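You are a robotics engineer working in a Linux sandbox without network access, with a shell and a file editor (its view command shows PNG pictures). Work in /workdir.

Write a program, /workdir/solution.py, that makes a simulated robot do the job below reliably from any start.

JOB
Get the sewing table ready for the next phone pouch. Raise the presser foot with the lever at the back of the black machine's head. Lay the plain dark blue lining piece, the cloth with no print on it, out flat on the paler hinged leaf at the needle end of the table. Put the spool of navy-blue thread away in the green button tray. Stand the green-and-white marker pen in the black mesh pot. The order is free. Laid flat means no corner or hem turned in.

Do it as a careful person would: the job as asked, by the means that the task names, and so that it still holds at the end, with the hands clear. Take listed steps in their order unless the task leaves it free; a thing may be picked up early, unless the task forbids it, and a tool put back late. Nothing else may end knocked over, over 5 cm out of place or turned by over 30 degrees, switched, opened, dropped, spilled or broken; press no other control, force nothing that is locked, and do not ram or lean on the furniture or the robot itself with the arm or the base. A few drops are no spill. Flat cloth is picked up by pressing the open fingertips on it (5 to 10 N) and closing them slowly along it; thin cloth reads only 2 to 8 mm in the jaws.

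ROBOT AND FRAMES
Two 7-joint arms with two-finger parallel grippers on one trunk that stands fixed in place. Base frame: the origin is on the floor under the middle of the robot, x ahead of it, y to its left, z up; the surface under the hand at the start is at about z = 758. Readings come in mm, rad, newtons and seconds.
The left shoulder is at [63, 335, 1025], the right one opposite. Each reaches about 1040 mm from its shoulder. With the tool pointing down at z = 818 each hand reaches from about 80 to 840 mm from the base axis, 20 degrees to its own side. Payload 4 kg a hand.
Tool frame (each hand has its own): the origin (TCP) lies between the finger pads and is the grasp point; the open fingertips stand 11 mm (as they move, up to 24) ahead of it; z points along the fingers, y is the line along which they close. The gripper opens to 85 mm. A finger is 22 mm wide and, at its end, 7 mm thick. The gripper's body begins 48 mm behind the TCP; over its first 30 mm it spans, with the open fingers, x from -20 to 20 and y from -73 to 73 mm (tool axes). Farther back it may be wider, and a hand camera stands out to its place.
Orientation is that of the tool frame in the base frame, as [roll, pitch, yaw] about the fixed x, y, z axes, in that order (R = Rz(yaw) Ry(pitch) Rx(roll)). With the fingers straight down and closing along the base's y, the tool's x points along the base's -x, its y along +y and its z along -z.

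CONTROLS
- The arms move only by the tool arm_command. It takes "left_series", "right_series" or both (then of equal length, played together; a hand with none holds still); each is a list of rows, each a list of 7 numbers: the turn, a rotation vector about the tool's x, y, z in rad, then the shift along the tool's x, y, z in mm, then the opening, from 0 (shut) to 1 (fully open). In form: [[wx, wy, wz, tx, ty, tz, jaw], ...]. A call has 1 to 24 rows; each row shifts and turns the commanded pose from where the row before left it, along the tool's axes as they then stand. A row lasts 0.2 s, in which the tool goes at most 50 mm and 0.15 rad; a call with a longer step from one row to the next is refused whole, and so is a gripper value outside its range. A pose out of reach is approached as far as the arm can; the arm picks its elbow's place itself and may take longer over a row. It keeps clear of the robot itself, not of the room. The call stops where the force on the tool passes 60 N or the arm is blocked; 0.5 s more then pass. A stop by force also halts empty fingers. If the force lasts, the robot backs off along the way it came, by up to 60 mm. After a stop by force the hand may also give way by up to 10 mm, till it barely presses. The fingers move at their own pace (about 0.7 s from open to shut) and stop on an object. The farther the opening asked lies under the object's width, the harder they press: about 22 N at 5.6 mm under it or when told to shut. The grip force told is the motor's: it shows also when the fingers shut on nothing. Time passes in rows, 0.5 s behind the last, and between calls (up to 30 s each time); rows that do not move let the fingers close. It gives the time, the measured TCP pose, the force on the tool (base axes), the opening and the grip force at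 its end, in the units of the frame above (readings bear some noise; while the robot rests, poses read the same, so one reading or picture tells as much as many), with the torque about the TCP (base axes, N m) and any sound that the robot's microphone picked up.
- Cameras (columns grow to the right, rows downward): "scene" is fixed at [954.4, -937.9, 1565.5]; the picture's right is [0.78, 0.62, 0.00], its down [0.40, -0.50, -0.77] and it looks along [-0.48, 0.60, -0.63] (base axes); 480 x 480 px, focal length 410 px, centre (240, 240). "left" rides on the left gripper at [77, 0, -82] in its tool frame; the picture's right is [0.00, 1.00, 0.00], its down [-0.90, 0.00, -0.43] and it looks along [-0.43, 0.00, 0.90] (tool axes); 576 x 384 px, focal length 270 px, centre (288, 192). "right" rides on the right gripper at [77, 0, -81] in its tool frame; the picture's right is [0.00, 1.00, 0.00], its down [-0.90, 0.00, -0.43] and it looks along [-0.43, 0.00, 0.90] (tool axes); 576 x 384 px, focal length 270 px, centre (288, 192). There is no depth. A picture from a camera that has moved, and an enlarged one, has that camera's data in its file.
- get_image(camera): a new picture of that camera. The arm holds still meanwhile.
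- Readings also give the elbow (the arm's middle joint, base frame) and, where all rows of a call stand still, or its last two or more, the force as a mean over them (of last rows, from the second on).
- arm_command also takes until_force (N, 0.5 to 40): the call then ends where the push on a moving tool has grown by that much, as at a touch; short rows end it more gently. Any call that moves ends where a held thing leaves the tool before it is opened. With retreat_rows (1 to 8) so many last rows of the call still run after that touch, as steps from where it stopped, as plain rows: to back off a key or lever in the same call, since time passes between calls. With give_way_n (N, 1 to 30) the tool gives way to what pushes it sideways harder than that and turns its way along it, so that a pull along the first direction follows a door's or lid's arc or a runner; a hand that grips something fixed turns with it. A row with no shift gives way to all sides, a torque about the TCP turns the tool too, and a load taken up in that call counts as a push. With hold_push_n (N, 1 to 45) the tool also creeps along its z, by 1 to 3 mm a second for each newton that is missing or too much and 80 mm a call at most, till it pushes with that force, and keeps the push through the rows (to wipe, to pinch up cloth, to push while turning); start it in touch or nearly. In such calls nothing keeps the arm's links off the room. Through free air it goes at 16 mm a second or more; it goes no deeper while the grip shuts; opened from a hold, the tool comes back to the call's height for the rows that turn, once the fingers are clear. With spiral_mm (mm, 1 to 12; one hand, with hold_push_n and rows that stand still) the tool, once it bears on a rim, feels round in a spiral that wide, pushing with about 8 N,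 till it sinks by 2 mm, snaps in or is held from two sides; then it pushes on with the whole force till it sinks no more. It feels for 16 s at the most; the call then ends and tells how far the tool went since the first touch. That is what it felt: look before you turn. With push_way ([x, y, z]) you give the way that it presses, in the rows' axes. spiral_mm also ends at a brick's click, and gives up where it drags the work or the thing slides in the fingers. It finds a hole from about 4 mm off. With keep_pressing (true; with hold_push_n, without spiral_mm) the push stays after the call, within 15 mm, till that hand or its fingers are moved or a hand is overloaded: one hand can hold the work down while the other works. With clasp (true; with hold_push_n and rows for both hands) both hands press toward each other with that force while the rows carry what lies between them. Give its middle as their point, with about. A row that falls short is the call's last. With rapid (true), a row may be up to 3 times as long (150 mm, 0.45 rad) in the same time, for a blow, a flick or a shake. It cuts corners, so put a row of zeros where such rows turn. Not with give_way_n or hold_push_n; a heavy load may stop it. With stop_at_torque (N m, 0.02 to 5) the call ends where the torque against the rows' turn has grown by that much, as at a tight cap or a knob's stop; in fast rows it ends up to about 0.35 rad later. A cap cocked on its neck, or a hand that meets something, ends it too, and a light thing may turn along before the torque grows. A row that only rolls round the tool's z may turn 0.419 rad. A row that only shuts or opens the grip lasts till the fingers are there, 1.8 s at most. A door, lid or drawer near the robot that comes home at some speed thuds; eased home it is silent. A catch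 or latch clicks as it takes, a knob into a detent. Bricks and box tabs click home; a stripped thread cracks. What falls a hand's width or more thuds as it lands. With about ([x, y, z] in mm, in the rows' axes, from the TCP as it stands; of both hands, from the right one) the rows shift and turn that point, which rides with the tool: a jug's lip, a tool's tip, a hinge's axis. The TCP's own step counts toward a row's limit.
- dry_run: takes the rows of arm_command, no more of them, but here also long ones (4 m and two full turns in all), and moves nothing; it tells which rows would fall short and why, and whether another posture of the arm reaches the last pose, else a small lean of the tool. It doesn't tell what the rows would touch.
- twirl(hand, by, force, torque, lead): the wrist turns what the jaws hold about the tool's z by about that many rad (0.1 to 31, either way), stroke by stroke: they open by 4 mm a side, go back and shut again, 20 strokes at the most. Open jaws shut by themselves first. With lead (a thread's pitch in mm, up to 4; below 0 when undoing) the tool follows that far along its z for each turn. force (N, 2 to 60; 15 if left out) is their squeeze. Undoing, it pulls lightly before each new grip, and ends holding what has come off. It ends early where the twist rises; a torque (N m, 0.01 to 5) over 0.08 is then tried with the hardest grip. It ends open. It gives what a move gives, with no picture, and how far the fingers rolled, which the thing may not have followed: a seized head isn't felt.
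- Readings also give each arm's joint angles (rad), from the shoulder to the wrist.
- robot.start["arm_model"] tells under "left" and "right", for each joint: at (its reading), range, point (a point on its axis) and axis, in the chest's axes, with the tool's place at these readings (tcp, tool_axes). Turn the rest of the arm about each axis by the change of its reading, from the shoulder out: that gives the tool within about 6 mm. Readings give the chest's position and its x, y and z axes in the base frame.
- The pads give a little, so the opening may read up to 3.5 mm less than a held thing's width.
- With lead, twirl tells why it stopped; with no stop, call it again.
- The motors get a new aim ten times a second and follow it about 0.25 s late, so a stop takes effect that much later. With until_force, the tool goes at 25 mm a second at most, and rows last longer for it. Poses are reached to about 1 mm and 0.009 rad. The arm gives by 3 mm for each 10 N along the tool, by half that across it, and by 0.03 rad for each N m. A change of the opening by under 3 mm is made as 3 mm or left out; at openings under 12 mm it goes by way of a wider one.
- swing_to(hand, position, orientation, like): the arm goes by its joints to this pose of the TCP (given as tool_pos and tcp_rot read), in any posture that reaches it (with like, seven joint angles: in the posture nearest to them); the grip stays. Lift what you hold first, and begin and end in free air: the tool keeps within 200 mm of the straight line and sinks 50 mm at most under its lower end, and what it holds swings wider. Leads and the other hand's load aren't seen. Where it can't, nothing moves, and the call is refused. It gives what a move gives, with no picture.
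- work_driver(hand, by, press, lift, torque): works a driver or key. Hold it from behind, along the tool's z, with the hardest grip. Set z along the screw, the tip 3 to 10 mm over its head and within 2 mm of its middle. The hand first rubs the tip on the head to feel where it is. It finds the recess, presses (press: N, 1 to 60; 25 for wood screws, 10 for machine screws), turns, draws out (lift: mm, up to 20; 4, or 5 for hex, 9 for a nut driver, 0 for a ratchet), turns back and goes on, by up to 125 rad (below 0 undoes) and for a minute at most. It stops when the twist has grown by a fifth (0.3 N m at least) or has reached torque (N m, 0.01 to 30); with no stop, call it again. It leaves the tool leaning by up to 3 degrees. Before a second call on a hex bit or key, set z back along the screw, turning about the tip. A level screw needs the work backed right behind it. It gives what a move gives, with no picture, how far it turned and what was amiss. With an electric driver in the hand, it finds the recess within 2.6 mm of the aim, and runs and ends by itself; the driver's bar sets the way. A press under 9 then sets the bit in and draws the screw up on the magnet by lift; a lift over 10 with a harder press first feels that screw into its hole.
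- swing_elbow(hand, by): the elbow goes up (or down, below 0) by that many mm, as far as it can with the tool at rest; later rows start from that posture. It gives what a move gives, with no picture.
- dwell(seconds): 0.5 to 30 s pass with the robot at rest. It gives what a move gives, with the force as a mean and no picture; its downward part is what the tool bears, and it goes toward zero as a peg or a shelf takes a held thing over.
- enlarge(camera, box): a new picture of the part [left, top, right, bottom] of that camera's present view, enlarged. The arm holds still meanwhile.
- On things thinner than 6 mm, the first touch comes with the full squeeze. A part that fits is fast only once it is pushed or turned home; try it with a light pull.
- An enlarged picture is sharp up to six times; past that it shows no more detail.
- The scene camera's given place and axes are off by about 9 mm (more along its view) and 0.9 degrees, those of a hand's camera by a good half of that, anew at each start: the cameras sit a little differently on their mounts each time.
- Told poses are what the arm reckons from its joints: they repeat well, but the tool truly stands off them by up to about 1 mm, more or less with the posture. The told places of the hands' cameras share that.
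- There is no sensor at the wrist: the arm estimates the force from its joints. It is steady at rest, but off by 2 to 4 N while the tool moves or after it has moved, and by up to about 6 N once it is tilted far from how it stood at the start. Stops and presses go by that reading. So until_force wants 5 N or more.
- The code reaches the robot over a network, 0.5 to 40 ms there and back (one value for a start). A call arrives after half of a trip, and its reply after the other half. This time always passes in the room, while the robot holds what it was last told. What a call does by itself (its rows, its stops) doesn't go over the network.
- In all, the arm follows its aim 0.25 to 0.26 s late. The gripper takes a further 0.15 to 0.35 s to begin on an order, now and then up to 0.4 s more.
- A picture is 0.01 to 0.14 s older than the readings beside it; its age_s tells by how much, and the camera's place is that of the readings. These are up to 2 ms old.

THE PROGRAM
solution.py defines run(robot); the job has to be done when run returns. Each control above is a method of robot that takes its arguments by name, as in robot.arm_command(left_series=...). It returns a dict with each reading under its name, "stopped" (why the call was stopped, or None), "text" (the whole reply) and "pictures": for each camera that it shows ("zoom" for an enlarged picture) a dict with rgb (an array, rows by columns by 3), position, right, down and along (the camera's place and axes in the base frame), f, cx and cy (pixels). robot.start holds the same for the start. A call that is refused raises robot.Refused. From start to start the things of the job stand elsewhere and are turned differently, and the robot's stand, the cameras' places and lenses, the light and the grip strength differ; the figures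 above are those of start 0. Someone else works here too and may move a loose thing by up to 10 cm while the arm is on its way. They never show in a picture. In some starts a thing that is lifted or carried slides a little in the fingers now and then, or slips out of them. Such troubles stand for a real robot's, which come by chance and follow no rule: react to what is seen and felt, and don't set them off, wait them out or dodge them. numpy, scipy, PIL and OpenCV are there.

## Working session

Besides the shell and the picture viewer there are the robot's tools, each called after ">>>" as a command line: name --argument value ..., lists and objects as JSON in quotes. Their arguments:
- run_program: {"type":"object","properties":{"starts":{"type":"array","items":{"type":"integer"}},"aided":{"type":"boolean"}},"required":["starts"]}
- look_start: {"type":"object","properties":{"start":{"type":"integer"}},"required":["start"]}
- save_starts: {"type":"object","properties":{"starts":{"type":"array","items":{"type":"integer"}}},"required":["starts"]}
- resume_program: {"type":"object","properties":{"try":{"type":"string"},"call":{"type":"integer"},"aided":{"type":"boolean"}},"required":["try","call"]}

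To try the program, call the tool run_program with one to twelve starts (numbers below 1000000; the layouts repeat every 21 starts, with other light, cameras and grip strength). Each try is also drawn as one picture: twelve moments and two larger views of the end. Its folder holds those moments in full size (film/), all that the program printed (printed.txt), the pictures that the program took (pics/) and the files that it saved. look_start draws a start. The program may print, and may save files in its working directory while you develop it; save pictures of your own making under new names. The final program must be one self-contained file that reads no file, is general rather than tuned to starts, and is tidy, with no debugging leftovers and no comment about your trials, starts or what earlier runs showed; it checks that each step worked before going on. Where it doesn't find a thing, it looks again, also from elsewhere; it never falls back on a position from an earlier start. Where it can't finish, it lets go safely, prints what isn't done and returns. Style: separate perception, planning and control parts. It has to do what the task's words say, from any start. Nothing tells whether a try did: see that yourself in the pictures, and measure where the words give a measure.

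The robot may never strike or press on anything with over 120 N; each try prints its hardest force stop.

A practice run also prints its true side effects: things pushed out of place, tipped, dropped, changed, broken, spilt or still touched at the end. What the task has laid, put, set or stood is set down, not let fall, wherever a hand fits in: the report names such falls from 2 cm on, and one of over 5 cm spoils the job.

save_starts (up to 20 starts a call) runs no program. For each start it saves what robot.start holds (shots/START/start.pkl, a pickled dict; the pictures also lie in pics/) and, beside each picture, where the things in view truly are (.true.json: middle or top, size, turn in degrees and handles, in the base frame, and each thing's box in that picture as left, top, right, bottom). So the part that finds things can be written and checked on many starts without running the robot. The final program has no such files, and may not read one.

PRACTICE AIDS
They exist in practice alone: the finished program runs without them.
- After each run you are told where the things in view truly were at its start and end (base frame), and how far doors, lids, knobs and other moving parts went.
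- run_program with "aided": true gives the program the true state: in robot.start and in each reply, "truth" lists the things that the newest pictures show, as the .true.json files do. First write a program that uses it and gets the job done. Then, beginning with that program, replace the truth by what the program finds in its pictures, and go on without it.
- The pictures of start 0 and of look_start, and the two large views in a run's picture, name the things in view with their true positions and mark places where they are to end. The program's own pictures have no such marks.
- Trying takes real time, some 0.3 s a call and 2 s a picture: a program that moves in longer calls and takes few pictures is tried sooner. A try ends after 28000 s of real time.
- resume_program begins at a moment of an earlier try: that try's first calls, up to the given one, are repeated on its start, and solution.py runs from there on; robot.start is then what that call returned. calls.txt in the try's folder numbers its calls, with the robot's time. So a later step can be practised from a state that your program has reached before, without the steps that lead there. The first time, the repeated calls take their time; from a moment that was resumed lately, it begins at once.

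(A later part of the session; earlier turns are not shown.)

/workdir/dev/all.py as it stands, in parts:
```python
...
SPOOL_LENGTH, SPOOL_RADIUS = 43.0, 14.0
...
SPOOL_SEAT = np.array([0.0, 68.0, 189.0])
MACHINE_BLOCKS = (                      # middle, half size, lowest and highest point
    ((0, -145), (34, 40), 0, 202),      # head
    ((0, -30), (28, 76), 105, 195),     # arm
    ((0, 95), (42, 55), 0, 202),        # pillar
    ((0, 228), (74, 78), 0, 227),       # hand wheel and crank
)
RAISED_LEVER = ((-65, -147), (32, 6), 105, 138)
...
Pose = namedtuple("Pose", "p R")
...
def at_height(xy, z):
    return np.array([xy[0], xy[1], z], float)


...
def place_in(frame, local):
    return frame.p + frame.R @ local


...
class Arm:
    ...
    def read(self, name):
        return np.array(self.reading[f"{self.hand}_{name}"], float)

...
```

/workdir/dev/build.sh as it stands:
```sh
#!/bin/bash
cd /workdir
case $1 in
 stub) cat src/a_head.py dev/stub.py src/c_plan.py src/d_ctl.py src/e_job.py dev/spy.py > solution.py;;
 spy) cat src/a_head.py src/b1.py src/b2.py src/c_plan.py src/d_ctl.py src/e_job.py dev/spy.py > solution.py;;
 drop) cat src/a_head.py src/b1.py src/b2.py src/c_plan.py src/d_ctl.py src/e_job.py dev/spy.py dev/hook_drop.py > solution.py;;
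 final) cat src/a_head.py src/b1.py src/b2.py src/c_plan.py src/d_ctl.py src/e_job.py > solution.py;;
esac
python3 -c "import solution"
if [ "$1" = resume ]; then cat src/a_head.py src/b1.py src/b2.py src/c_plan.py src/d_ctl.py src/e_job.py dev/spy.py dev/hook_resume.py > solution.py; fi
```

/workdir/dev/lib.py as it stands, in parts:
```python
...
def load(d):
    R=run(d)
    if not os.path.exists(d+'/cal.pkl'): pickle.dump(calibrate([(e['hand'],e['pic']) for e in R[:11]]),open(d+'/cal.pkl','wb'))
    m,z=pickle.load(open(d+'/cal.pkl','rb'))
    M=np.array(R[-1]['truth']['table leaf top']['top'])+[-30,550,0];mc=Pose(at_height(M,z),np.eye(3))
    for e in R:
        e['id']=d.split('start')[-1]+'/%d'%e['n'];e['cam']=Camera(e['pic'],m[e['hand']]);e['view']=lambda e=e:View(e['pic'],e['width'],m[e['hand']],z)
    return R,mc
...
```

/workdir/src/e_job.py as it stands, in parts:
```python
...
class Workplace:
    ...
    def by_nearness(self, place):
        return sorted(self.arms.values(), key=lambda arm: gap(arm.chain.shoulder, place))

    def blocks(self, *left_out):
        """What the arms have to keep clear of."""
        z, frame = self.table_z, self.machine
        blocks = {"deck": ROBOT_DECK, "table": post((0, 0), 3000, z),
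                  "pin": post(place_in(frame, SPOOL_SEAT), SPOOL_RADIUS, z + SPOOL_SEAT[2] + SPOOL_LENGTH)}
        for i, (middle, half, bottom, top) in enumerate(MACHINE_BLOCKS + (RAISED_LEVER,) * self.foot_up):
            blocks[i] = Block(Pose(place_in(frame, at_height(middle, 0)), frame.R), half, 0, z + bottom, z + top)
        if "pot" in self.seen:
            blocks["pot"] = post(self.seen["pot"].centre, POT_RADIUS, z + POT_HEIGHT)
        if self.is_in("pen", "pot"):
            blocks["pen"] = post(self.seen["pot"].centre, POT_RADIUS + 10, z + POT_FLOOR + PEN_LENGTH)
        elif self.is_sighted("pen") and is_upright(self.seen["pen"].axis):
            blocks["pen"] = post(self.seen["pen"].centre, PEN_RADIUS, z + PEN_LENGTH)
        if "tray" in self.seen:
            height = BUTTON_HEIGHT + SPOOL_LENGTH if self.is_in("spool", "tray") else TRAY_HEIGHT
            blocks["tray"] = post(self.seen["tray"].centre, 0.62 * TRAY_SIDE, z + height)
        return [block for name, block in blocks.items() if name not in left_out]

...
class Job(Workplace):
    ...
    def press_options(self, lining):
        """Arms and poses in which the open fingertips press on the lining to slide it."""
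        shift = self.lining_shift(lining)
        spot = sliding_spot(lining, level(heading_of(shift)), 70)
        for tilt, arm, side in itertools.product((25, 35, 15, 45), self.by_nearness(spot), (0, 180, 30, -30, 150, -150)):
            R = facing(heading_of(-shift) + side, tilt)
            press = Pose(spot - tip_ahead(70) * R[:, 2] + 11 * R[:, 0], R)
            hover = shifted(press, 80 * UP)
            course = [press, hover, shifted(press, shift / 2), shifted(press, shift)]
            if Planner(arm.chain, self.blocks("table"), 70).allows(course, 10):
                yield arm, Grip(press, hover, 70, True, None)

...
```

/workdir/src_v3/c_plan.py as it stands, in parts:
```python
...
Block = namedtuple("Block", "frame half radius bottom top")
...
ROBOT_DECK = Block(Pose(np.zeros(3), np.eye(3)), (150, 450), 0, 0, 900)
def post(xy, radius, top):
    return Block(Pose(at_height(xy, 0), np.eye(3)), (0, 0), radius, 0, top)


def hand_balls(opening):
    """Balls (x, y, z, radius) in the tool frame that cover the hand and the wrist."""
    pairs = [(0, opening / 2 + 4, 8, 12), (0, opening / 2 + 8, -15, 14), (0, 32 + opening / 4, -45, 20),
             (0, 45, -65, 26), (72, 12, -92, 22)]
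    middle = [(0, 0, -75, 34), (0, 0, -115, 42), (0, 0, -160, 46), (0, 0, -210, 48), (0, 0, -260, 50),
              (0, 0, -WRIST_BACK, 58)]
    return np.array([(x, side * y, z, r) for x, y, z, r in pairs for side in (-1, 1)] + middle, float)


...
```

```bash
cd /workdir && python3 - <<'E'
p='src/e_job.py';s=open(p).read()
old=s[s.index('        z, frame = self.table_z, self.machine\n'):s.index('        if "pot" in self.seen:\n            blocks["pot"]')]
new='''        z = self.table_z
        blocks = {"deck": ROBOT_DECK, "table": post((0, 0), 3000, z)}
        if self.machine:
            blocks.update(enumerate(machine_blocks(self.machine, self.foot_up)))
            blocks["pin"] = post(place_in(self.machine, SPOOL_SEAT), SPOOL_RADIUS, z + SPOOL_SEAT[2] + SPOOL_LENGTH)
'''
s=s.replace(old,new);open(p,'w').write(s)
p='src/c_plan.py';s=open(p).read()
s=s.replace('''def hand_balls(opening):''','''def machine_blocks(machine, foot_up):
    z = machine.p[2]
    return [Block(Pose(place_in(machine, at_height(middle, 0)), machine.R), half, 0, z + bottom, z + top)
            for middle, half, bottom, top in MACHINE_BLOCKS + ((RAISED_LEVER,) if foot_up else ())]


def hand_balls(opening):''')
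open(p,'w').write(s)
E
export OMP_NUM_THREADS=1; python3 dev/fake.py 0 0 0 21 && dev/build.sh resume; python3 - <<'E'
import pickle
print([ (k,pickle.load(open(f'/workdir/shots/{k}/start.pkl','rb'))['left_tool_pos'][2], pickle.load(open(f'/workdir/shots/{k}/start.pkl','rb'))['right_tool_pos'][2]) for k in range(21)])
E
```

```text
ok 21 of 21
[(0, 1144.7, 1144.9), (1, 1145.0, 1144.7), (2, 1144.2, 1228.7), (3, 1144.8, 1168.6), (4, 1143.9, 1144.8), (5, 1145.2, 1144.8), (6, 1144.4, 1206.4), (7, 1144.4, 1235.2), (8, 1144.8, 1144.8), (9, 1168.0, 1215.4), (10, 1144.6, 1145.0), (11, 1144.6, 1235.4), (12, 1145.3, 1144.7), (13, 1224.3, 1177.0), (14, 1144.6, 1144.6), (15, 1144.2, 1226.4), (16, 1144.3, 1144.4), (17, 1144.0, 1144.8), (18, 1201.0, 1224.8), (19, 1144.5, 1144.7), (20, 1144.4, 1213.1)]
```

>>> resume_program --try "018_start36" --call 31 --aided true

```text
start 36: the program ran to its end; ended at 343 s after 125 calls; force stops 0; side effects: none; picture: runs/022_start36/film.png
truly, at the start (base frame, mm): presser foot lever middle [449.0, -197.0, 839.0], turned to -0.0 degrees (shut 0.0, open 80.0); quilted lining piece middle [838.0, -578.0, 759.0], its own corners [[934.0, -659.0, 758.0], [942.0, -511.0, 758.0], [744.0, -500.0, 759.0], [737.0, -648.0, 759.0]], 100% lying open; table leaf top top [530.0, -600.0, 758.0], turned 90.0 degrees; navy thread spool middle [500.0, 18.0, 968.0], turned 90.0 degrees; button tray middle [783.0, -95.0, 771.0], turned -16.0 degrees; marker pen middle [480.0, -370.0, 767.0], turned 90.0 degrees; pen pot middle [944.0, -279.0, 807.0], turned -22.0 degrees; bobbin winder lever middle [469.0, 62.0, 954.0], turned to 0.0 degrees (shut 0.0, open 50.0); winder spindle middle [512.0, 58.0, 950.0], turned to 0.0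 degrees (shut 0.0, open 360.0); foot pressure screw middle [483.0, -196.0, 956.0], turned to 0.0 degrees (shut -180.0, open 180.0); thread take-up lever middle [500.0, -213.0, 920.0], slid to -0.0 (shut -35.0, open 12.0); hand wheel middle [500.0, 119.0, 903.0], turned to -0.0 degrees (shut 0.0, open 360.0); hand crank middle [500.0, 198.0, 956.0], turned to -0.0 degrees (shut 0.0, open 360.0); needle bar middle [496.0, -199.0, 865.0], slid to 7.7 (shut -3.0, open 29.0); thread tension dial middle [481.0, -222.0, 861.0], turned to 0.0 degrees (shut -120.0, open 120.0); presser foot middle [484.0, -200.0, 816.0], slid to -0.0 (shut 0.0, open 10.0)
truly, at the end (base frame, mm): presser foot lever middle [430.0, -197.0, 882.0], turned to 80.0 degrees (shut 0.0, open 80.0); quilted lining piece middle [529.0, -597.0, 759.0], its own corners [[625.0, -678.0, 758.0], [633.0, -529.0, 758.0], [435.0, -518.0, 759.0], [427.0, -667.0, 759.0]], 100% lying open; table leaf top top [530.0, -600.0, 758.0], turned 90.0 degrees; navy thread spool middle [782.0, -95.0, 787.0], turned 78.0 degrees; button tray middle [783.0, -95.0, 771.0], turned -16.0 degrees; marker pen middle [943.0, -280.0, 830.0], turned 1.0 degrees; pen pot middle [944.0, -279.0, 807.0], turned -22.0 degrees; hand crank middle [500.0, 198.0, 956.0], turned to -0.0 degrees (shut 0.0, open 360.0); pink thread spool middle [395.0, 430.0, 779.0], turned 90.0 degrees; white thread spool middle [422.0, 494.0, 779.0], turned 90.0 degrees; black thread spool middle [379.0, 524.0, 779.0], turned 90.0 degrees; yellow thread spool middle [406.0, 592.0, 779.0], turned 90.0 degrees; pencil middle [545.0, 500.0, 762.0], turned 93.0 degrees; white marking chalk middle [472.0, 599.0, 761.0], turned 115.0 degrees; hand wheel middle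 [500.0, 119.0, 903.0], turned to -0.0 degrees (shut 0.0, open 360.0); table leaf middle [529.0, -551.0, 749.0], turned to -0.0 degrees (shut 0.0, open 119.0)
truly, parts that move: presser foot lever turns from 0 (shut) to 80 (open) degrees: -0 at the start, -0 to 80 on the way, 80 at the end; bobbin winder lever turns from 0 (shut) to 50 (open) degrees: 0 at the start, 0 to 0 on the way, 0 at the end; winder spindle turns from 0 (shut) to 360 (open) degrees: 0 at the start, 0 to 0 on the way, 0 at the end; foot pressure screw turns from -180 (shut) to 180 (open) degrees: 0 at the start, 0 to 0 on the way, 0 at the end; thread take-up lever slides from -35 (shut) to 12 (open) mm: -0 at the start, -0 to -0 on the way, -0 at the end; hand wheel turns from 0 (shut) to 360 (open) degrees: -0 at the start, -0 to -0 on the way, -0 at the end; hand crank turns from 0 (shut) to 360 (open) degrees: -0 at the start, -0 to -0 on the way, -0 at the end; needle bar slides from -3 (shut) to 29 (open) mm: 7.7 at the start, 7.7 to 7.7 on the way, 7.7 at the end
Setback: the lever was not between the fingers.
The table is ready.
```

```bash
cd /workdir && dev/build.sh final && wc -l solution.py && awk 'length>120{print FILENAME": "FNR": "length}' solution.py; python3 -m pyflakes solution.py 2>&1 | head; python3 -m pycodestyle --max-line-length=120 solution.py 2>&1 | head -20; python3 - <<'E'
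import ast,re,collections
src=open('/workdir/solution.py').read();t=ast.parse(src)
names=collections.Counter(re.findall(r'[A-Za-z_]\w*',src))
defs=[]
for n in ast.walk(t):
    if isinstance(n,(ast.FunctionDef,ast.ClassDef)): defs.append(n.name)
for n in t.body:
    if isinstance(n,ast.Assign):
        for x in ast.walk(n.targets[0]):
            if isinstance(x,ast.Name): defs.append(x.id)
print('unused:',[d for d in defs if names[d]<2])
print([l for l in src.split('\n') if re.search(r'truth|open\(|pickle|trial|start \d|debug',l)])
# blank-line check between top-level parts
L=src.split('\n')
for i,l in enumerate(L):
    if l.startswith('# =====') and not L[i-1].startswith('#'): print(i,[x[:30] for x in L[i-3:i]])
E
```

```text
1627 solution.py
solution.py: 1533: 121
python3.13: No module named pyflakes
python3.13: No module named pycodestyle
unused: ['run']
[]
15 ['from scipy.optimize import lea', 'from scipy.spatial.transform i', '']
53 ['    """A step did not go as pl', '', '']
135 ['    return float(np.interp(ope', '', '']
673 ['    return Rod(np.insert(centr', '', '']
968 ['    return lining.centre + way', '', '']
1095 ['        return self.robot.get_', '', '']
```

View /workdir/runs/022_start36/film.png

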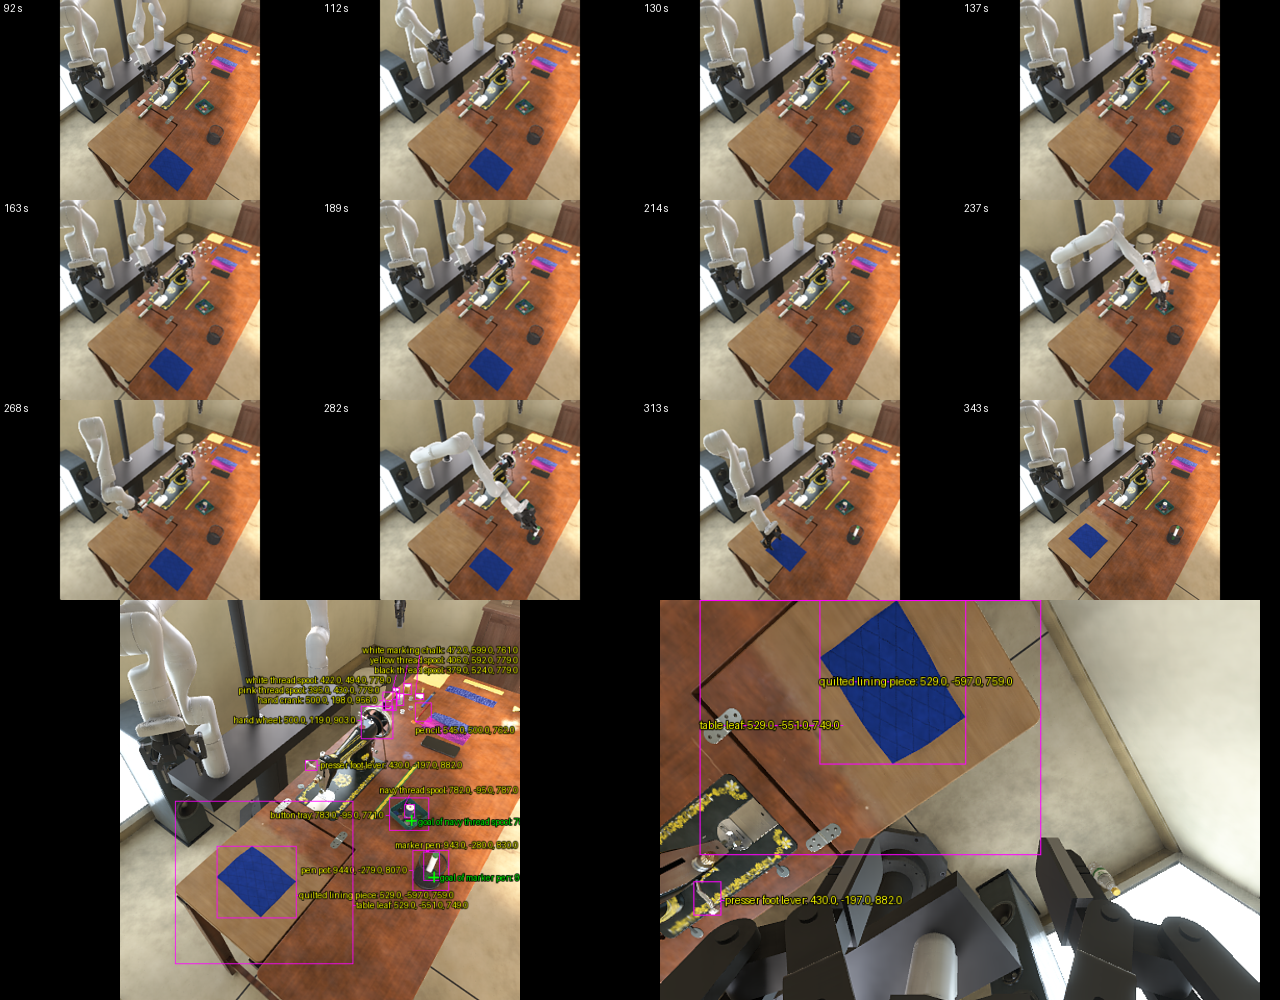

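```bash
cd /workdir && python3 - <<'E'
p='src/e_job.py';s=open(p).read()
s=s.replace('''        for tilt, arm, side in itertools.product((25, 35, 15, 45), self.by_nearness(spot), (0, 180, 30, -30, 150, -150)):
''','''        tilts, sides = (25, 35, 15, 45), (0, 180, 30, -30, 150, -150)
        for tilt, arm, side in itertools.product(tilts, self.by_nearness(spot), sides):
''');open(p,'w').write(s)
E
dev/build.sh final && awk 'length>120' solution.py; OMP_NUM_THREADS=1 python3 dev/fake.py 0 0 0 21; cp solution.py dev/final_v1.py
```

```text
ok 21 of 21
```

>>> run_program --starts '[100,101,102,103,104,105]'

```text
start 100: the program ran to its end; ended at 263 s after 120 calls; force stops 0; side effects: none; picture: runs/023_start100/film.png
truly, at the start (base frame, mm): presser foot lever middle [449.0, -97.0, 839.0], turned to -0.0 degrees (shut 0.0, open 80.0); quilted lining piece middle [838.0, -478.0, 759.0], its own corners [[934.0, -559.0, 758.0], [942.0, -411.0, 758.0], [744.0, -400.0, 759.0], [737.0, -548.0, 759.0]], 100% lying open; table leaf top top [530.0, -500.0, 758.0], turned 90.0 degrees; navy thread spool middle [500.0, 118.0, 968.0], turned 90.0 degrees; button tray middle [816.0, 183.0, 771.0], turned -99.0 degrees; marker pen middle [480.0, -270.0, 767.0], turned 90.0 degrees; pen pot middle [685.0, -101.0, 807.0], turned 10.0 degrees; foot pressure screw middle [483.0, -96.0, 956.0], turned to 0.0 degrees (shut -180.0, open 180.0); bobbin winder lever middle [468.0, 162.0, 954.0], turned to 0.0 degrees (shut 0.0, open 50.0); winder spindle middle [512.0, 158.0, 950.0], turned to 0.0 degrees (shut 0.0, open 360.0); thread tension dial middle [481.0, -122.0, 861.0], turned to 0.0 degrees (shut -120.0, open 120.0); hand wheel middle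 [500.0, 219.0, 903.0], turned to -0.0 degrees (shut 0.0, open 360.0); hand crank middle [500.0, 298.0, 956.0], turned to -0.0 degrees (shut 0.0, open 360.0); presser foot middle [484.0, -100.0, 816.0], slid to -0.0 (shut 0.0, open 10.0); slide plate middle [500.0, -144.0, 759.0], slid to 0.0 (shut 0.0, open 52.0)
truly, at the end (base frame, mm): presser foot lever middle [430.0, -97.0, 882.0], turned to 80.0 degrees (shut 0.0, open 80.0); quilted lining piece middle [528.0, -502.0, 759.0], its own corners [[623.0, -583.0, 758.0], [631.0, -434.0, 758.0], [434.0, -423.0, 759.0], [426.0, -571.0, 759.0]], 100% lying open; table leaf top top [530.0, -500.0, 758.0], turned 90.0 degrees; navy thread spool middle [816.0, 183.0, 787.0], turned 103.0 degrees; button tray middle [816.0, 183.0, 771.0], turned -99.0 degrees; marker pen middle [684.0, -101.0, 830.0], turned 49.0 degrees; pen pot middle [685.0, -101.0, 807.0], turned 10.0 degrees; hand crank middle [500.0, 298.0, 956.0], turned to -0.0 degrees (shut 0.0, open 360.0); hand wheel middle [500.0, 219.0, 903.0], turned to -0.0 degrees (shut 0.0, open 360.0); bobbin winder lever middle [468.0, 162.0, 954.0], turned to 0.0 degrees (shut 0.0, open 50.0); winder spindle middle [512.0, 158.0, 950.0], turned to 0.0 degrees (shut 0.0, open 360.0); pink thread spool middle [395.0, 530.0, 779.0], turned 90.0 degrees; black thread spool middle [379.0, 624.0, 779.0], turned 90.0 degrees; yellow thread spool middle [406.0, 692.0, 779.0], turned 90.0 degrees; pencil middle [545.0, 600.0, 762.0], turned 93.0 degrees
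truly, parts that move: presser foot lever turns from 0 (shut) to 80 (open) degrees: -0 at the start, -0 to 80 on the way, 80 at the end; foot pressure screw turns from -180 (shut) to 180 (open) degrees: 0 at the start, 0 to 0 on the way, 0 at the end; bobbin winder lever turns from 0 (shut) to 50 (open) degrees: 0 at the start, 0 to 0 on the way, 0 at the end; winder spindle turns from 0 (shut) to 360 (open) degrees: 0 at the start, 0 to 0 on the way, 0 at the end; thread tension dial turns from -120 (shut) to 120 (open) degrees: 0 at the start, 0 to 0 on the way, 0 at the end; hand wheel turns from 0 (shut) to 360 (open) degrees: -0 at the start, -0 to -0 on the way, -0 at the end; hand crank turns from 0 (shut) to 360 (open) degrees: -0 at the start, -0 to -0 on the way, -0 at the end; presser foot slides from 0 (shut) to 10 (open) mm: -0 at the start, -0 to 8.3 on the way, 8.3 at the end
The table is ready.

start 101: the program ran to its end; ended at 342 s after 154 calls; force stops 0; side effects: none; picture: runs/023_start101/film.png
truly, at the start (base frame, mm): presser foot lever middle [449.0, -197.0, 839.0], turned to -0.0 degrees (shut 0.0, open 80.0); quilted lining piece middle [838.0, -578.0, 759.0], its own corners [[934.0, -659.0, 758.0], [942.0, -511.0, 758.0], [744.0, -500.0, 759.0], [737.0, -648.0, 759.0]], 100% lying open; table leaf top top [530.0, -600.0, 758.0], turned 90.0 degrees; navy thread spool middle [500.0, 18.0, 968.0], turned 90.0 degrees; button tray middle [766.0, -97.0, 771.0], turned -89.0 degrees; marker pen middle [480.0, -370.0, 767.0], turned 90.0 degrees; pen pot middle [893.0, -305.0, 807.0], turned 95.0 degrees; bobbin winder lever middle [469.0, 62.0, 954.0], turned to 0.0 degrees (shut 0.0, open 50.0); winder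 spindle middle [512.0, 58.0, 950.0], turned to 0.0 degrees (shut 0.0, open 360.0); foot pressure screw middle [483.0, -196.0, 956.0], turned to 0.0 degrees (shut -180.0, open 180.0); thread take-up lever middle [500.0, -213.0, 920.0], slid to -0.0 (shut -35.0, open 12.0); hand wheel middle [500.0, 119.0, 903.0], turned to -0.0 degrees (shut 0.0, open 360.0); hand crank middle [500.0, 198.0, 956.0], turned to -0.0 degrees (shut 0.0, open 360.0); needle bar middle [496.0, -199.0, 865.0], slid to 7.7 (shut -3.0, open 29.0); thread tension dial middle [481.0, -222.0, 861.0], turned to 0.0 degrees (shut -120.0, open 120.0); presser foot middle [484.0, -200.0, 816.0], slid to -0.0 (shut 0.0, open 10.0)
truly, at the end (base frame, mm): presser foot lever middle [430.0, -197.0, 882.0], turned to 80.0 degrees (shut 0.0, open 80.0); quilted lining piece middle [532.0, -589.0, 759.0], its own corners [[637.0, -657.0, 758.0], [626.0, -509.0, 758.0], [429.0, -524.0, 759.0], [440.0, -672.0, 759.0]], 100% lying open; table leaf top top [530.0, -600.0, 758.0], turned 90.0 degrees; navy thread spool middle [765.0, -98.0, 787.0], turned 75.0 degrees; button tray middle [766.0, -97.0, 771.0], turned -89.0 degrees; marker pen middle [891.0, -303.0, 830.0], turned -9.0 degrees; pen pot middle [893.0, -305.0, 807.0], turned 95.0 degrees; hand crank middle [500.0, 198.0, 956.0], turned to -0.0 degrees (shut 0.0, open 360.0); white thread spool middle [422.0, 494.0, 779.0], turned 90.0 degrees; black thread spool middle [379.0, 524.0, 779.0], turned 90.0 degrees; yellow thread spool middle [406.0, 592.0, 779.0], turned 90.0 degrees; pencil middle [545.0, 500.0, 762.0], turned 93.0 degrees; white marking chalk middle [472.0, 599.0, 761.0], turned 115.0 degrees; hand wheel middle [500.0, 119.0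, 903.0], turned to -0.0 degrees (shut 0.0, open 360.0); table leaf middle [529.0, -551.0, 749.0], turned to -0.0 degrees (shut 0.0, open 119.0); lint brush middle [522.0, 600.0, 762.0], turned 92.0 degrees
truly, parts that move: presser foot lever turns from 0 (shut) to 80 (open) degrees: -0 at the start, -0 to 80 on the way, 80 at the end; bobbin winder lever turns from 0 (shut) to 50 (open) degrees: 0 at the start, 0 to 0 on the way, 0 at the end; winder spindle turns from 0 (shut) to 360 (open) degrees: 0 at the start, 0 to 0 on the way, 0 at the end; foot pressure screw turns from -180 (shut) to 180 (open) degrees: 0 at the start, 0 to 0 on the way, 0 at the end; thread take-up lever slides from -35 (shut) to 12 (open) mm: -0 at the start, -0 to -0 on the way, -0 at the end; hand wheel turns from 0 (shut) to 360 (open) degrees: -0 at the start, -0 to -0 on the way, -0 at the end; hand crank turns from 0 (shut) to 360 (open) degrees: -0 at the start, -0 to -0 on the way, -0 at the end; needle bar slides from -3 (shut) to 29 (open) mm: 7.7 at the start, 7.7 to 7.7 on the way, 7.7 at the end
Setback: the pen slipped out of the fingers.
The table is ready.

start 102: the program ran to its end; ended at 253 s after 121 calls; force stops 0; side effects: none; picture: runs/023_start102/film.png
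truly, at the start (base frame, mm): presser foot lever middle [399.0, -147.0, 839.0], turned to -0.0 degrees (shut 0.0, open 80.0); quilted lining piece middle [788.0, -529.0, 759.0], its own corners [[884.0, -609.0, 758.0], [892.0, -461.0, 758.0], [694.0, -450.0, 759.0], [687.0, -599.0, 759.0]], 100% lying open; table leaf top top [480.0, -550.0, 758.0], turned 90.0 degrees; navy thread spool middle [450.0, 68.0, 968.0], turned 90.0 degrees; button tray middle [891.0, 29.0, 771.0], turned -100.0 degrees; marker pen middle [430.0, -320.0, 767.0], turned 90.0 degrees; pen pot middle [740.0, -249.0, 807.0], turned 11.0 degrees; winder spindle middle [462.0, 108.0, 950.0], turned to 0.0 degrees (shut 0.0, open 360.0); bobbin winder lever middle [419.0, 112.0, 954.0], turned to 0.0 degrees (shut 0.0, open 50.0); foot pressure screw middle [432.0, -146.0, 956.0], turned to 0.0 degrees (shut -180.0, open 180.0); hand wheel middle [450.0, 169.0, 903.0], turned to -0.0 degrees (shut 0.0, open 360.0); thread take-up lever middle [450.0, -163.0, 920.0], slid to -0.0 (shut -35.0, open 12.0); hand crank middle [450.0, 248.0, 956.0], turned to -0.0 degrees (shut 0.0, open 360.0); needle bar middle [446.0, -149.0, 865.0], slid to 7.7 (shut -3.0, open 29.0); thread tension dial middle [431.0, -172.0, 861.0], turned to 0.0 degrees (shut -120.0, open 120.0); presser foot middle [434.0, -150.0, 816.0], slid to -0.0 (shut 0.0, open 10.0)
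truly, at the end (base frame, mm): presser foot lever middle [380.0, -147.0, 882.0], turned to 80.0 degrees (shut 0.0, open 80.0); quilted lining piece middle [478.0, -551.0, 759.0], its own corners [[575.0, -631.0, 758.0], [582.0, -483.0, 758.0], [384.0, -473.0, 759.0], [377.0, -621.0, 759.0]], 100% lying open; table leaf top top [480.0, -550.0, 758.0], turned 90.0 degrees; navy thread spool middle [891.0, 29.0, 787.0], turned 102.0 degrees; button tray middle [891.0, 29.0, 771.0], turned -100.0 degrees; marker pen middle [740.0, -246.0, 830.0], turned 6.0 degrees; pen pot middle [740.0, -249.0, 807.0], turned 11.0 degrees; hand crank middle [450.0, 248.0, 956.0], turned to -0.0 degrees (shut 0.0, open 360.0); hand wheel middle [450.0, 169.0, 903.0], turned to -0.0 degrees (shut 0.0, open 360.0); bobbin winder lever middle [419.0, 112.0, 954.0], turned to 0.0 degrees (shut 0.0, open 50.0); winder spindle middle [462.0, 108.0, 950.0], turned to 0.0 degrees (shut 0.0, open 360.0); table leaf middle [479.0, -501.0, 749.0], turned to -0.0 degrees (shut 0.0, open 119.0)
truly, parts that move: presser foot lever turns from 0 (shut) to 80 (open) degrees: -0 at the start, -0 to 80 on the way, 80 at the end; winder spindle turns from 0 (shut) to 360 (open) degrees: 0 at the start, 0 to 0 on the way, 0 at the end; bobbin winder lever turns from 0 (shut) to 50 (open) degrees: 0 at the start, 0 to 0 on the way, 0 at the end; foot pressure screw turns from -180 (shut) to 180 (open) degrees: 0 at the start, 0 to 0 on the way, 0 at the end; hand wheel turns from 0 (shut) to 360 (open) degrees: -0 at the start, -0 to -0 on the way, -0 at the end; thread take-up lever slides from -35 (shut) to 12 (open) mm: -0 at the start, -0 to -0 on the way, -0 at the end; hand crank turns from 0 (shut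) to 360 (open) degrees: -0 at the start, -0 to -0 on the way, -0 at the end; needle bar slides from -3 (shut) to 29 (open) mm: 7.7 at the start, 7.7 to 7.7 on the way, 7.7 at the end
The table is ready.

start 103: the program ran to its end; ended at 243 s after 112 calls; force stops 0; side effects: none; picture: runs/023_start103/film.png
truly, at the start (base frame, mm): presser foot lever middle [449.0, -97.0, 839.0], turned to -0.0 degrees (shut 0.0, open 80.0); quilted lining piece middle [838.0, -479.0, 759.0], its own corners [[934.0, -559.0, 758.0], [942.0, -411.0, 758.0], [744.0, -400.0, 759.0], [737.0, -549.0, 759.0]], 100% lying open; table leaf top top [530.0, -500.0, 758.0], turned 90.0 degrees; navy thread spool middle [500.0, 118.0, 968.0], turned 90.0 degrees; button tray middle [856.0, 66.0, 771.0], turned 25.0 degrees; marker pen middle [480.0, -270.0, 767.0], turned 90.0 degrees; pen pot middle [818.0, -310.0, 807.0], turned -13.0 degrees; bobbin winder lever middle [469.0, 162.0, 954.0], turned to 0.0 degrees (shut 0.0, open 50.0); winder spindle middle [512.0, 158.0, 950.0], turned to 0.0 degrees (shut 0.0, open 360.0); foot pressure screw middle [482.0, -96.0, 956.0], turned to 0.0 degrees (shut -180.0, open 180.0); thread take-up lever middle [500.0, -113.0, 920.0], slid to -0.0 (shut -35.0, open 12.0); hand wheel middle [500.0, 219.0, 903.0], turned to -0.0 degrees (shut 0.0, open 360.0); hand crank middle [500.0, 298.0, 956.0], turned to -0.0 degrees (shut 0.0, open 360.0); needle bar middle [496.0, -99.0, 865.0], slid to 7.7 (shut -3.0, open 29.0); thread tension dial middle [481.0, -122.0, 861.0], turned to 0.0 degrees (shut -120.0, open 120.0); presser foot middle [484.0, -100.0, 816.0], slid to -0.0 (shut 0.0, open 10.0)
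truly, at the end (base frame, mm): presser foot lever middle [430.0, -97.0, 882.0], turned to 80.0 degrees (shut 0.0, open 80.0); quilted lining piece middle [528.0, -501.0, 759.0], its own corners [[624.0, -583.0, 758.0], [632.0, -434.0, 758.0], [435.0, -422.0, 759.0], [426.0, -571.0, 759.0]], 100% lying open; table leaf top top [530.0, -500.0, 758.0], turned 90.0 degrees; navy thread spool middle [857.0, 65.0, 787.0], turned 97.0 degrees; button tray middle [856.0, 66.0, 771.0], turned 25.0 degrees; marker pen middle [818.0, -307.0, 830.0], turned -24.0 degrees; pen pot middle [818.0, -310.0, 807.0], turned -13.0 degrees; hand crank middle [500.0, 298.0, 956.0], turned to -0.0 degrees (shut 0.0, open 360.0); hand wheel middle [500.0, 219.0, 903.0], turned to -0.0 degrees (shut 0.0, open 360.0); bobbin winder lever middle [469.0, 162.0, 954.0], turned to 0.0 degrees (shut 0.0, open 50.0); winder spindle middle [512.0, 158.0, 950.0], turned to 0.0 degrees (shut 0.0, open 360.0); pink thread spool middle [395.0, 530.0, 779.0], turned 90.0 degrees; black thread spool middle [379.0, 624.0, 779.0], turned 90.0 degrees; yellow thread spool middle [406.0, 692.0, 779.0], turned 90.0 degrees; pencil middle [545.0, 600.0, 762.0], turned 93.0 degrees
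truly, parts that move: presser foot lever turns from 0 (shut) to 80 (open) degrees: -0 at the start, -0 to 80 on the way, 80 at the end; bobbin winder lever turns from 0 (shut) to 50 (open) degrees: 0 at the start, 0 to 0 on the way, 0 at the end; winder spindle turns from 0 (shut) to 360 (open) degrees: 0 at the start, 0 to 0 on the way, 0 at the end; foot pressure screw turns from -180 (shut) to 180 (open) degrees: 0 at the start, 0 to 0 on the way, 0 at the end; thread take-up lever slides from -35 (shut) to 12 (open) mm: -0 at the start, -0 to -0 on the way, -0 at the end; hand wheel turns from 0 (shut) to 360 (open) degrees: -0 at the start, -0 to -0 on the way, -0 at the end; hand crank turns from 0 (shut) to 360 (open) degrees: -0 at the start, -0 to -0 on the way, -0 at the end; needle bar slides from -3 (shut) to 29 (open) mm: 7.7 at the start, 7.7 to 7.7 on the way, 7.7 at the end
The table is ready.

start 104: the program ran to its end; ended at 285 s after 123 calls; force stops 0; side effects: none; picture: runs/023_start104/film.png
truly, at the start (base frame, mm): presser foot lever middle [399.0, -197.0, 839.0], turned to -0.0 degrees (shut 0.0, open 80.0); quilted lining piece middle [788.0, -578.0, 759.0], its own corners [[884.0, -659.0, 758.0], [892.0, -511.0, 758.0], [694.0, -500.0, 759.0], [687.0, -648.0, 759.0]], 100% lying open; table leaf top top [480.0, -600.0, 758.0], turned 90.0 degrees; navy thread spool middle [450.0, 18.0, 968.0], turned 90.0 degrees; button tray middle [802.0, -208.0, 771.0], turned -61.0 degrees; marker pen middle [430.0, -370.0, 767.0], turned 90.0 degrees; pen pot middle [806.0, -392.0, 807.0], turned 32.0 degrees; bobbin winder lever middle [419.0, 62.0, 954.0], turned to 0.0 degrees (shut 0.0, open 50.0); winder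 spindle middle [462.0, 58.0, 950.0], turned to 0.0 degrees (shut 0.0, open 360.0); foot pressure screw middle [433.0, -196.0, 956.0], turned to 0.0 degrees (shut -180.0, open 180.0); thread take-up lever middle [450.0, -213.0, 920.0], slid to -0.0 (shut -35.0, open 12.0); hand wheel middle [450.0, 119.0, 903.0], turned to -0.0 degrees (shut 0.0, open 360.0); needle bar middle [446.0, -199.0, 865.0], slid to 7.7 (shut -3.0, open 29.0); hand crank middle [450.0, 198.0, 956.0], turned to -0.0 degrees (shut 0.0, open 360.0); thread tension dial middle [431.0, -222.0, 861.0], turned to 0.0 degrees (shut -120.0, open 120.0); stitch length lever middle [502.0, 56.0, 829.0], turned to 22.0 degrees (shut 30.0, open -28.0)
truly, at the end (base frame, mm): presser foot lever middle [380.0, -197.0, 882.0], turned to 80.0 degrees (shut 0.0, open 80.0); quilted lining piece middle [476.0, -599.0, 759.0], its own corners [[572.0, -679.0, 758.0], [579.0, -531.0, 758.0], [382.0, -521.0, 759.0], [374.0, -669.0, 759.0]], 100% lying open; table leaf top top [480.0, -600.0, 758.0], turned 90.0 degrees; navy thread spool middle [801.0, -207.0, 787.0], turned 58.0 degrees; button tray middle [802.0, -208.0, 771.0], turned -61.0 degrees; marker pen middle [804.0, -391.0, 830.0], turned -10.0 degrees; pen pot middle [806.0, -392.0, 807.0], turned 32.0 degrees; hand crank middle [450.0, 198.0, 956.0], turned to -0.0 degrees (shut 0.0, open 360.0); hand wheel middle [450.0, 119.0, 903.0], turned to -0.0 degrees (shut 0.0, open 360.0); table leaf middle [479.0, -551.0, 749.0], turned to -0.0 degrees (shut 0.0, open 119.0); bobbin winder lever middle [419.0, 62.0, 954.0], turned to 0.0 degrees (shut 0.0, open 50.0); cloth snippet middle [331.0, 250.0, 760.0], its own corners [[336.0, 241.0, 758.0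], [333.0, 263.0, 758.0], [325.0, 264.0, 760.0], [326.0, 238.0, 762.0]], 100% lying open; winder spindle middle [462.0, 58.0, 950.0], turned to 0.0 degrees (shut 0.0, open 360.0)
truly, parts that move: presser foot lever turns from 0 (shut) to 80 (open) degrees: -0 at the start, -0 to 80 on the way, 80 at the end; bobbin winder lever turns from 0 (shut) to 50 (open) degrees: 0 at the start, 0 to 0 on the way, 0 at the end; winder spindle turns from 0 (shut) to 360 (open) degrees: 0 at the start, 0 to 0 on the way, 0 at the end; foot pressure screw turns from -180 (shut) to 180 (open) degrees: 0 at the start, 0 to 0 on the way, 0 at the end; thread take-up lever slides from -35 (shut) to 12 (open) mm: -0 at the start, -0 to -0 on the way, -0 at the end; hand wheel turns from 0 (shut) to 360 (open) degrees: -0 at the start, -0 to -0 on the way, -0 at the end; needle bar slides from -3 (shut) to 29 (open) mm: 7.7 at the start, 7.7 to 7.7 on the way, 7.7 at the end; hand crank turns from 0 (shut) to 360 (open) degrees: -0 at the start, -0 to -0 on the way, -0 at the end
The table is ready.

start 105: the program ran to its end; ended at 287 s after 129 calls; force stops 0; side effects: none; picture: runs/023_start105/film.png
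truly, at the start (base frame, mm): presser foot lever middle [399.0, -147.0, 839.0], turned to -0.0 degrees (shut 0.0, open 80.0); quilted lining piece middle [788.0, -529.0, 759.0], its own corners [[884.0, -609.0, 758.0], [892.0, -461.0, 758.0], [694.0, -450.0, 759.0], [687.0, -599.0, 759.0]], 100% lying open; table leaf top top [480.0, -550.0, 758.0], turned 90.0 degrees; navy thread spool middle [450.0, 68.0, 968.0], turned 90.0 degrees; button tray middle [689.0, 69.0, 771.0], turned 161.0 degrees; marker pen middle [430.0, -320.0, 767.0], turned 90.0 degrees; pen pot middle [755.0, -168.0, 807.0], turned -149.0 degrees; foot pressure screw middle [432.0, -146.0, 956.0], turned to 0.0 degrees (shut -180.0, open 180.0); thread take-up lever middle [450.0, -163.0, 920.0], slid to -0.0 (shut -35.0, open 12.0); winder spindle middle [462.0, 108.0, 950.0], turned to 0.0 degrees (shut 0.0, open 360.0); bobbin winder lever middle [419.0, 112.0, 954.0], turned to 0.0 degrees (shut 0.0, open 50.0); needle bar middle [446.0, -149.0, 865.0], slid to 7.7 (shut -3.0, open 29.0); thread tension dial middle [431.0, -172.0, 861.0], turned to 0.0 degrees (shut -120.0, open 120.0); hand wheel middle [450.0, 169.0, 903.0], turned to -0.0 degrees (shut 0.0, open 360.0); presser foot middle [434.0, -150.0, 816.0], slid to -0.0 (shut 0.0, open 10.0); hand crank middle [450.0, 248.0, 956.0], turned to -0.0 degrees (shut 0.0, open 360.0)
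truly, at the end (base frame, mm): presser foot lever middle [380.0, -147.0, 882.0], turned to 80.0 degrees (shut 0.0, open 80.0); quilted lining piece middle [475.0, -554.0, 759.0], its own corners [[571.0, -635.0, 758.0], [579.0, -486.0, 758.0], [382.0, -475.0, 759.0], [374.0, -624.0, 759.0]], 100% lying open; table leaf top top [480.0, -550.0, 758.0], turned 90.0 degrees; navy thread spool middle [688.0, 69.0, 787.0], turned 102.0 degrees; button tray middle [689.0, 69.0, 771.0], turned 161.0 degrees; marker pen middle [751.0, -166.0, 830.0], turned -36.0 degrees; pen pot middle [755.0, -168.0, 807.0], turned -149.0 degrees; hand crank middle [450.0, 248.0, 956.0], turned to -0.0 degrees (shut 0.0, open 360.0); pink thread spool middle [345.0, 480.0, 779.0], turned 90.0 degrees; hand wheel middle [450.0, 169.0, 903.0], turned to -0.0 degrees (shut 0.0, open 360.0); white thread spool middle [372.0, 544.0, 779.0], turned 90.0 degrees; bobbin winder lever middle [419.0, 112.0, 954.0], turned to 0.0 degrees (shut 0.0, open 50.0); black thread spool middle [329.0, 574.0, 779.0], turned 90.0 degrees; winder spindle middle [462.0, 108.0, 950.0], turned to 0.0 degrees (shut 0.0, open 360.0); pencil middle [495.0, 550.0, 762.0], turned 93.0 degrees; yellow thread spool middle [356.0, 642.0, 779.0], turned 90.0 degrees
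truly, parts that move: presser foot lever turns from 0 (shut) to 80 (open) degrees: -0 at the start, -0 to 80 on the way, 80 at the end; foot pressure screw turns from -180 (shut) to 180 (open) degrees: 0 at the start, 0 to 0 on the way, 0 at the end; thread take-up lever slides from -35 (shut) to 12 (open) mm: -0 at the start, -0 to -0 on the way, -0 at the end; winder spindle turns from 0 (shut) to 360 (open) degrees: 0 at the start, 0 to 0 on the way, 0 at the end; bobbin winder lever turns from 0 (shut) to 50 (open) degrees: 0 at the start, 0 to 0 on the way, 0 at the end; needle bar slides from -3 (shut) to 29 (open) mm: 7.7 at the start, 7.7 to 7.7 on the way, 7.7 at the end; thread tension dial turns from -120 (shut) to 120 (open) degrees: 0 at the start, 0 to 0 on the way, 0 at the end; hand wheel turns from 0 (shut) to 360 (open) degrees: -0 at the start, -0 to -0 on the way, -0 at the end
The table is ready.
```

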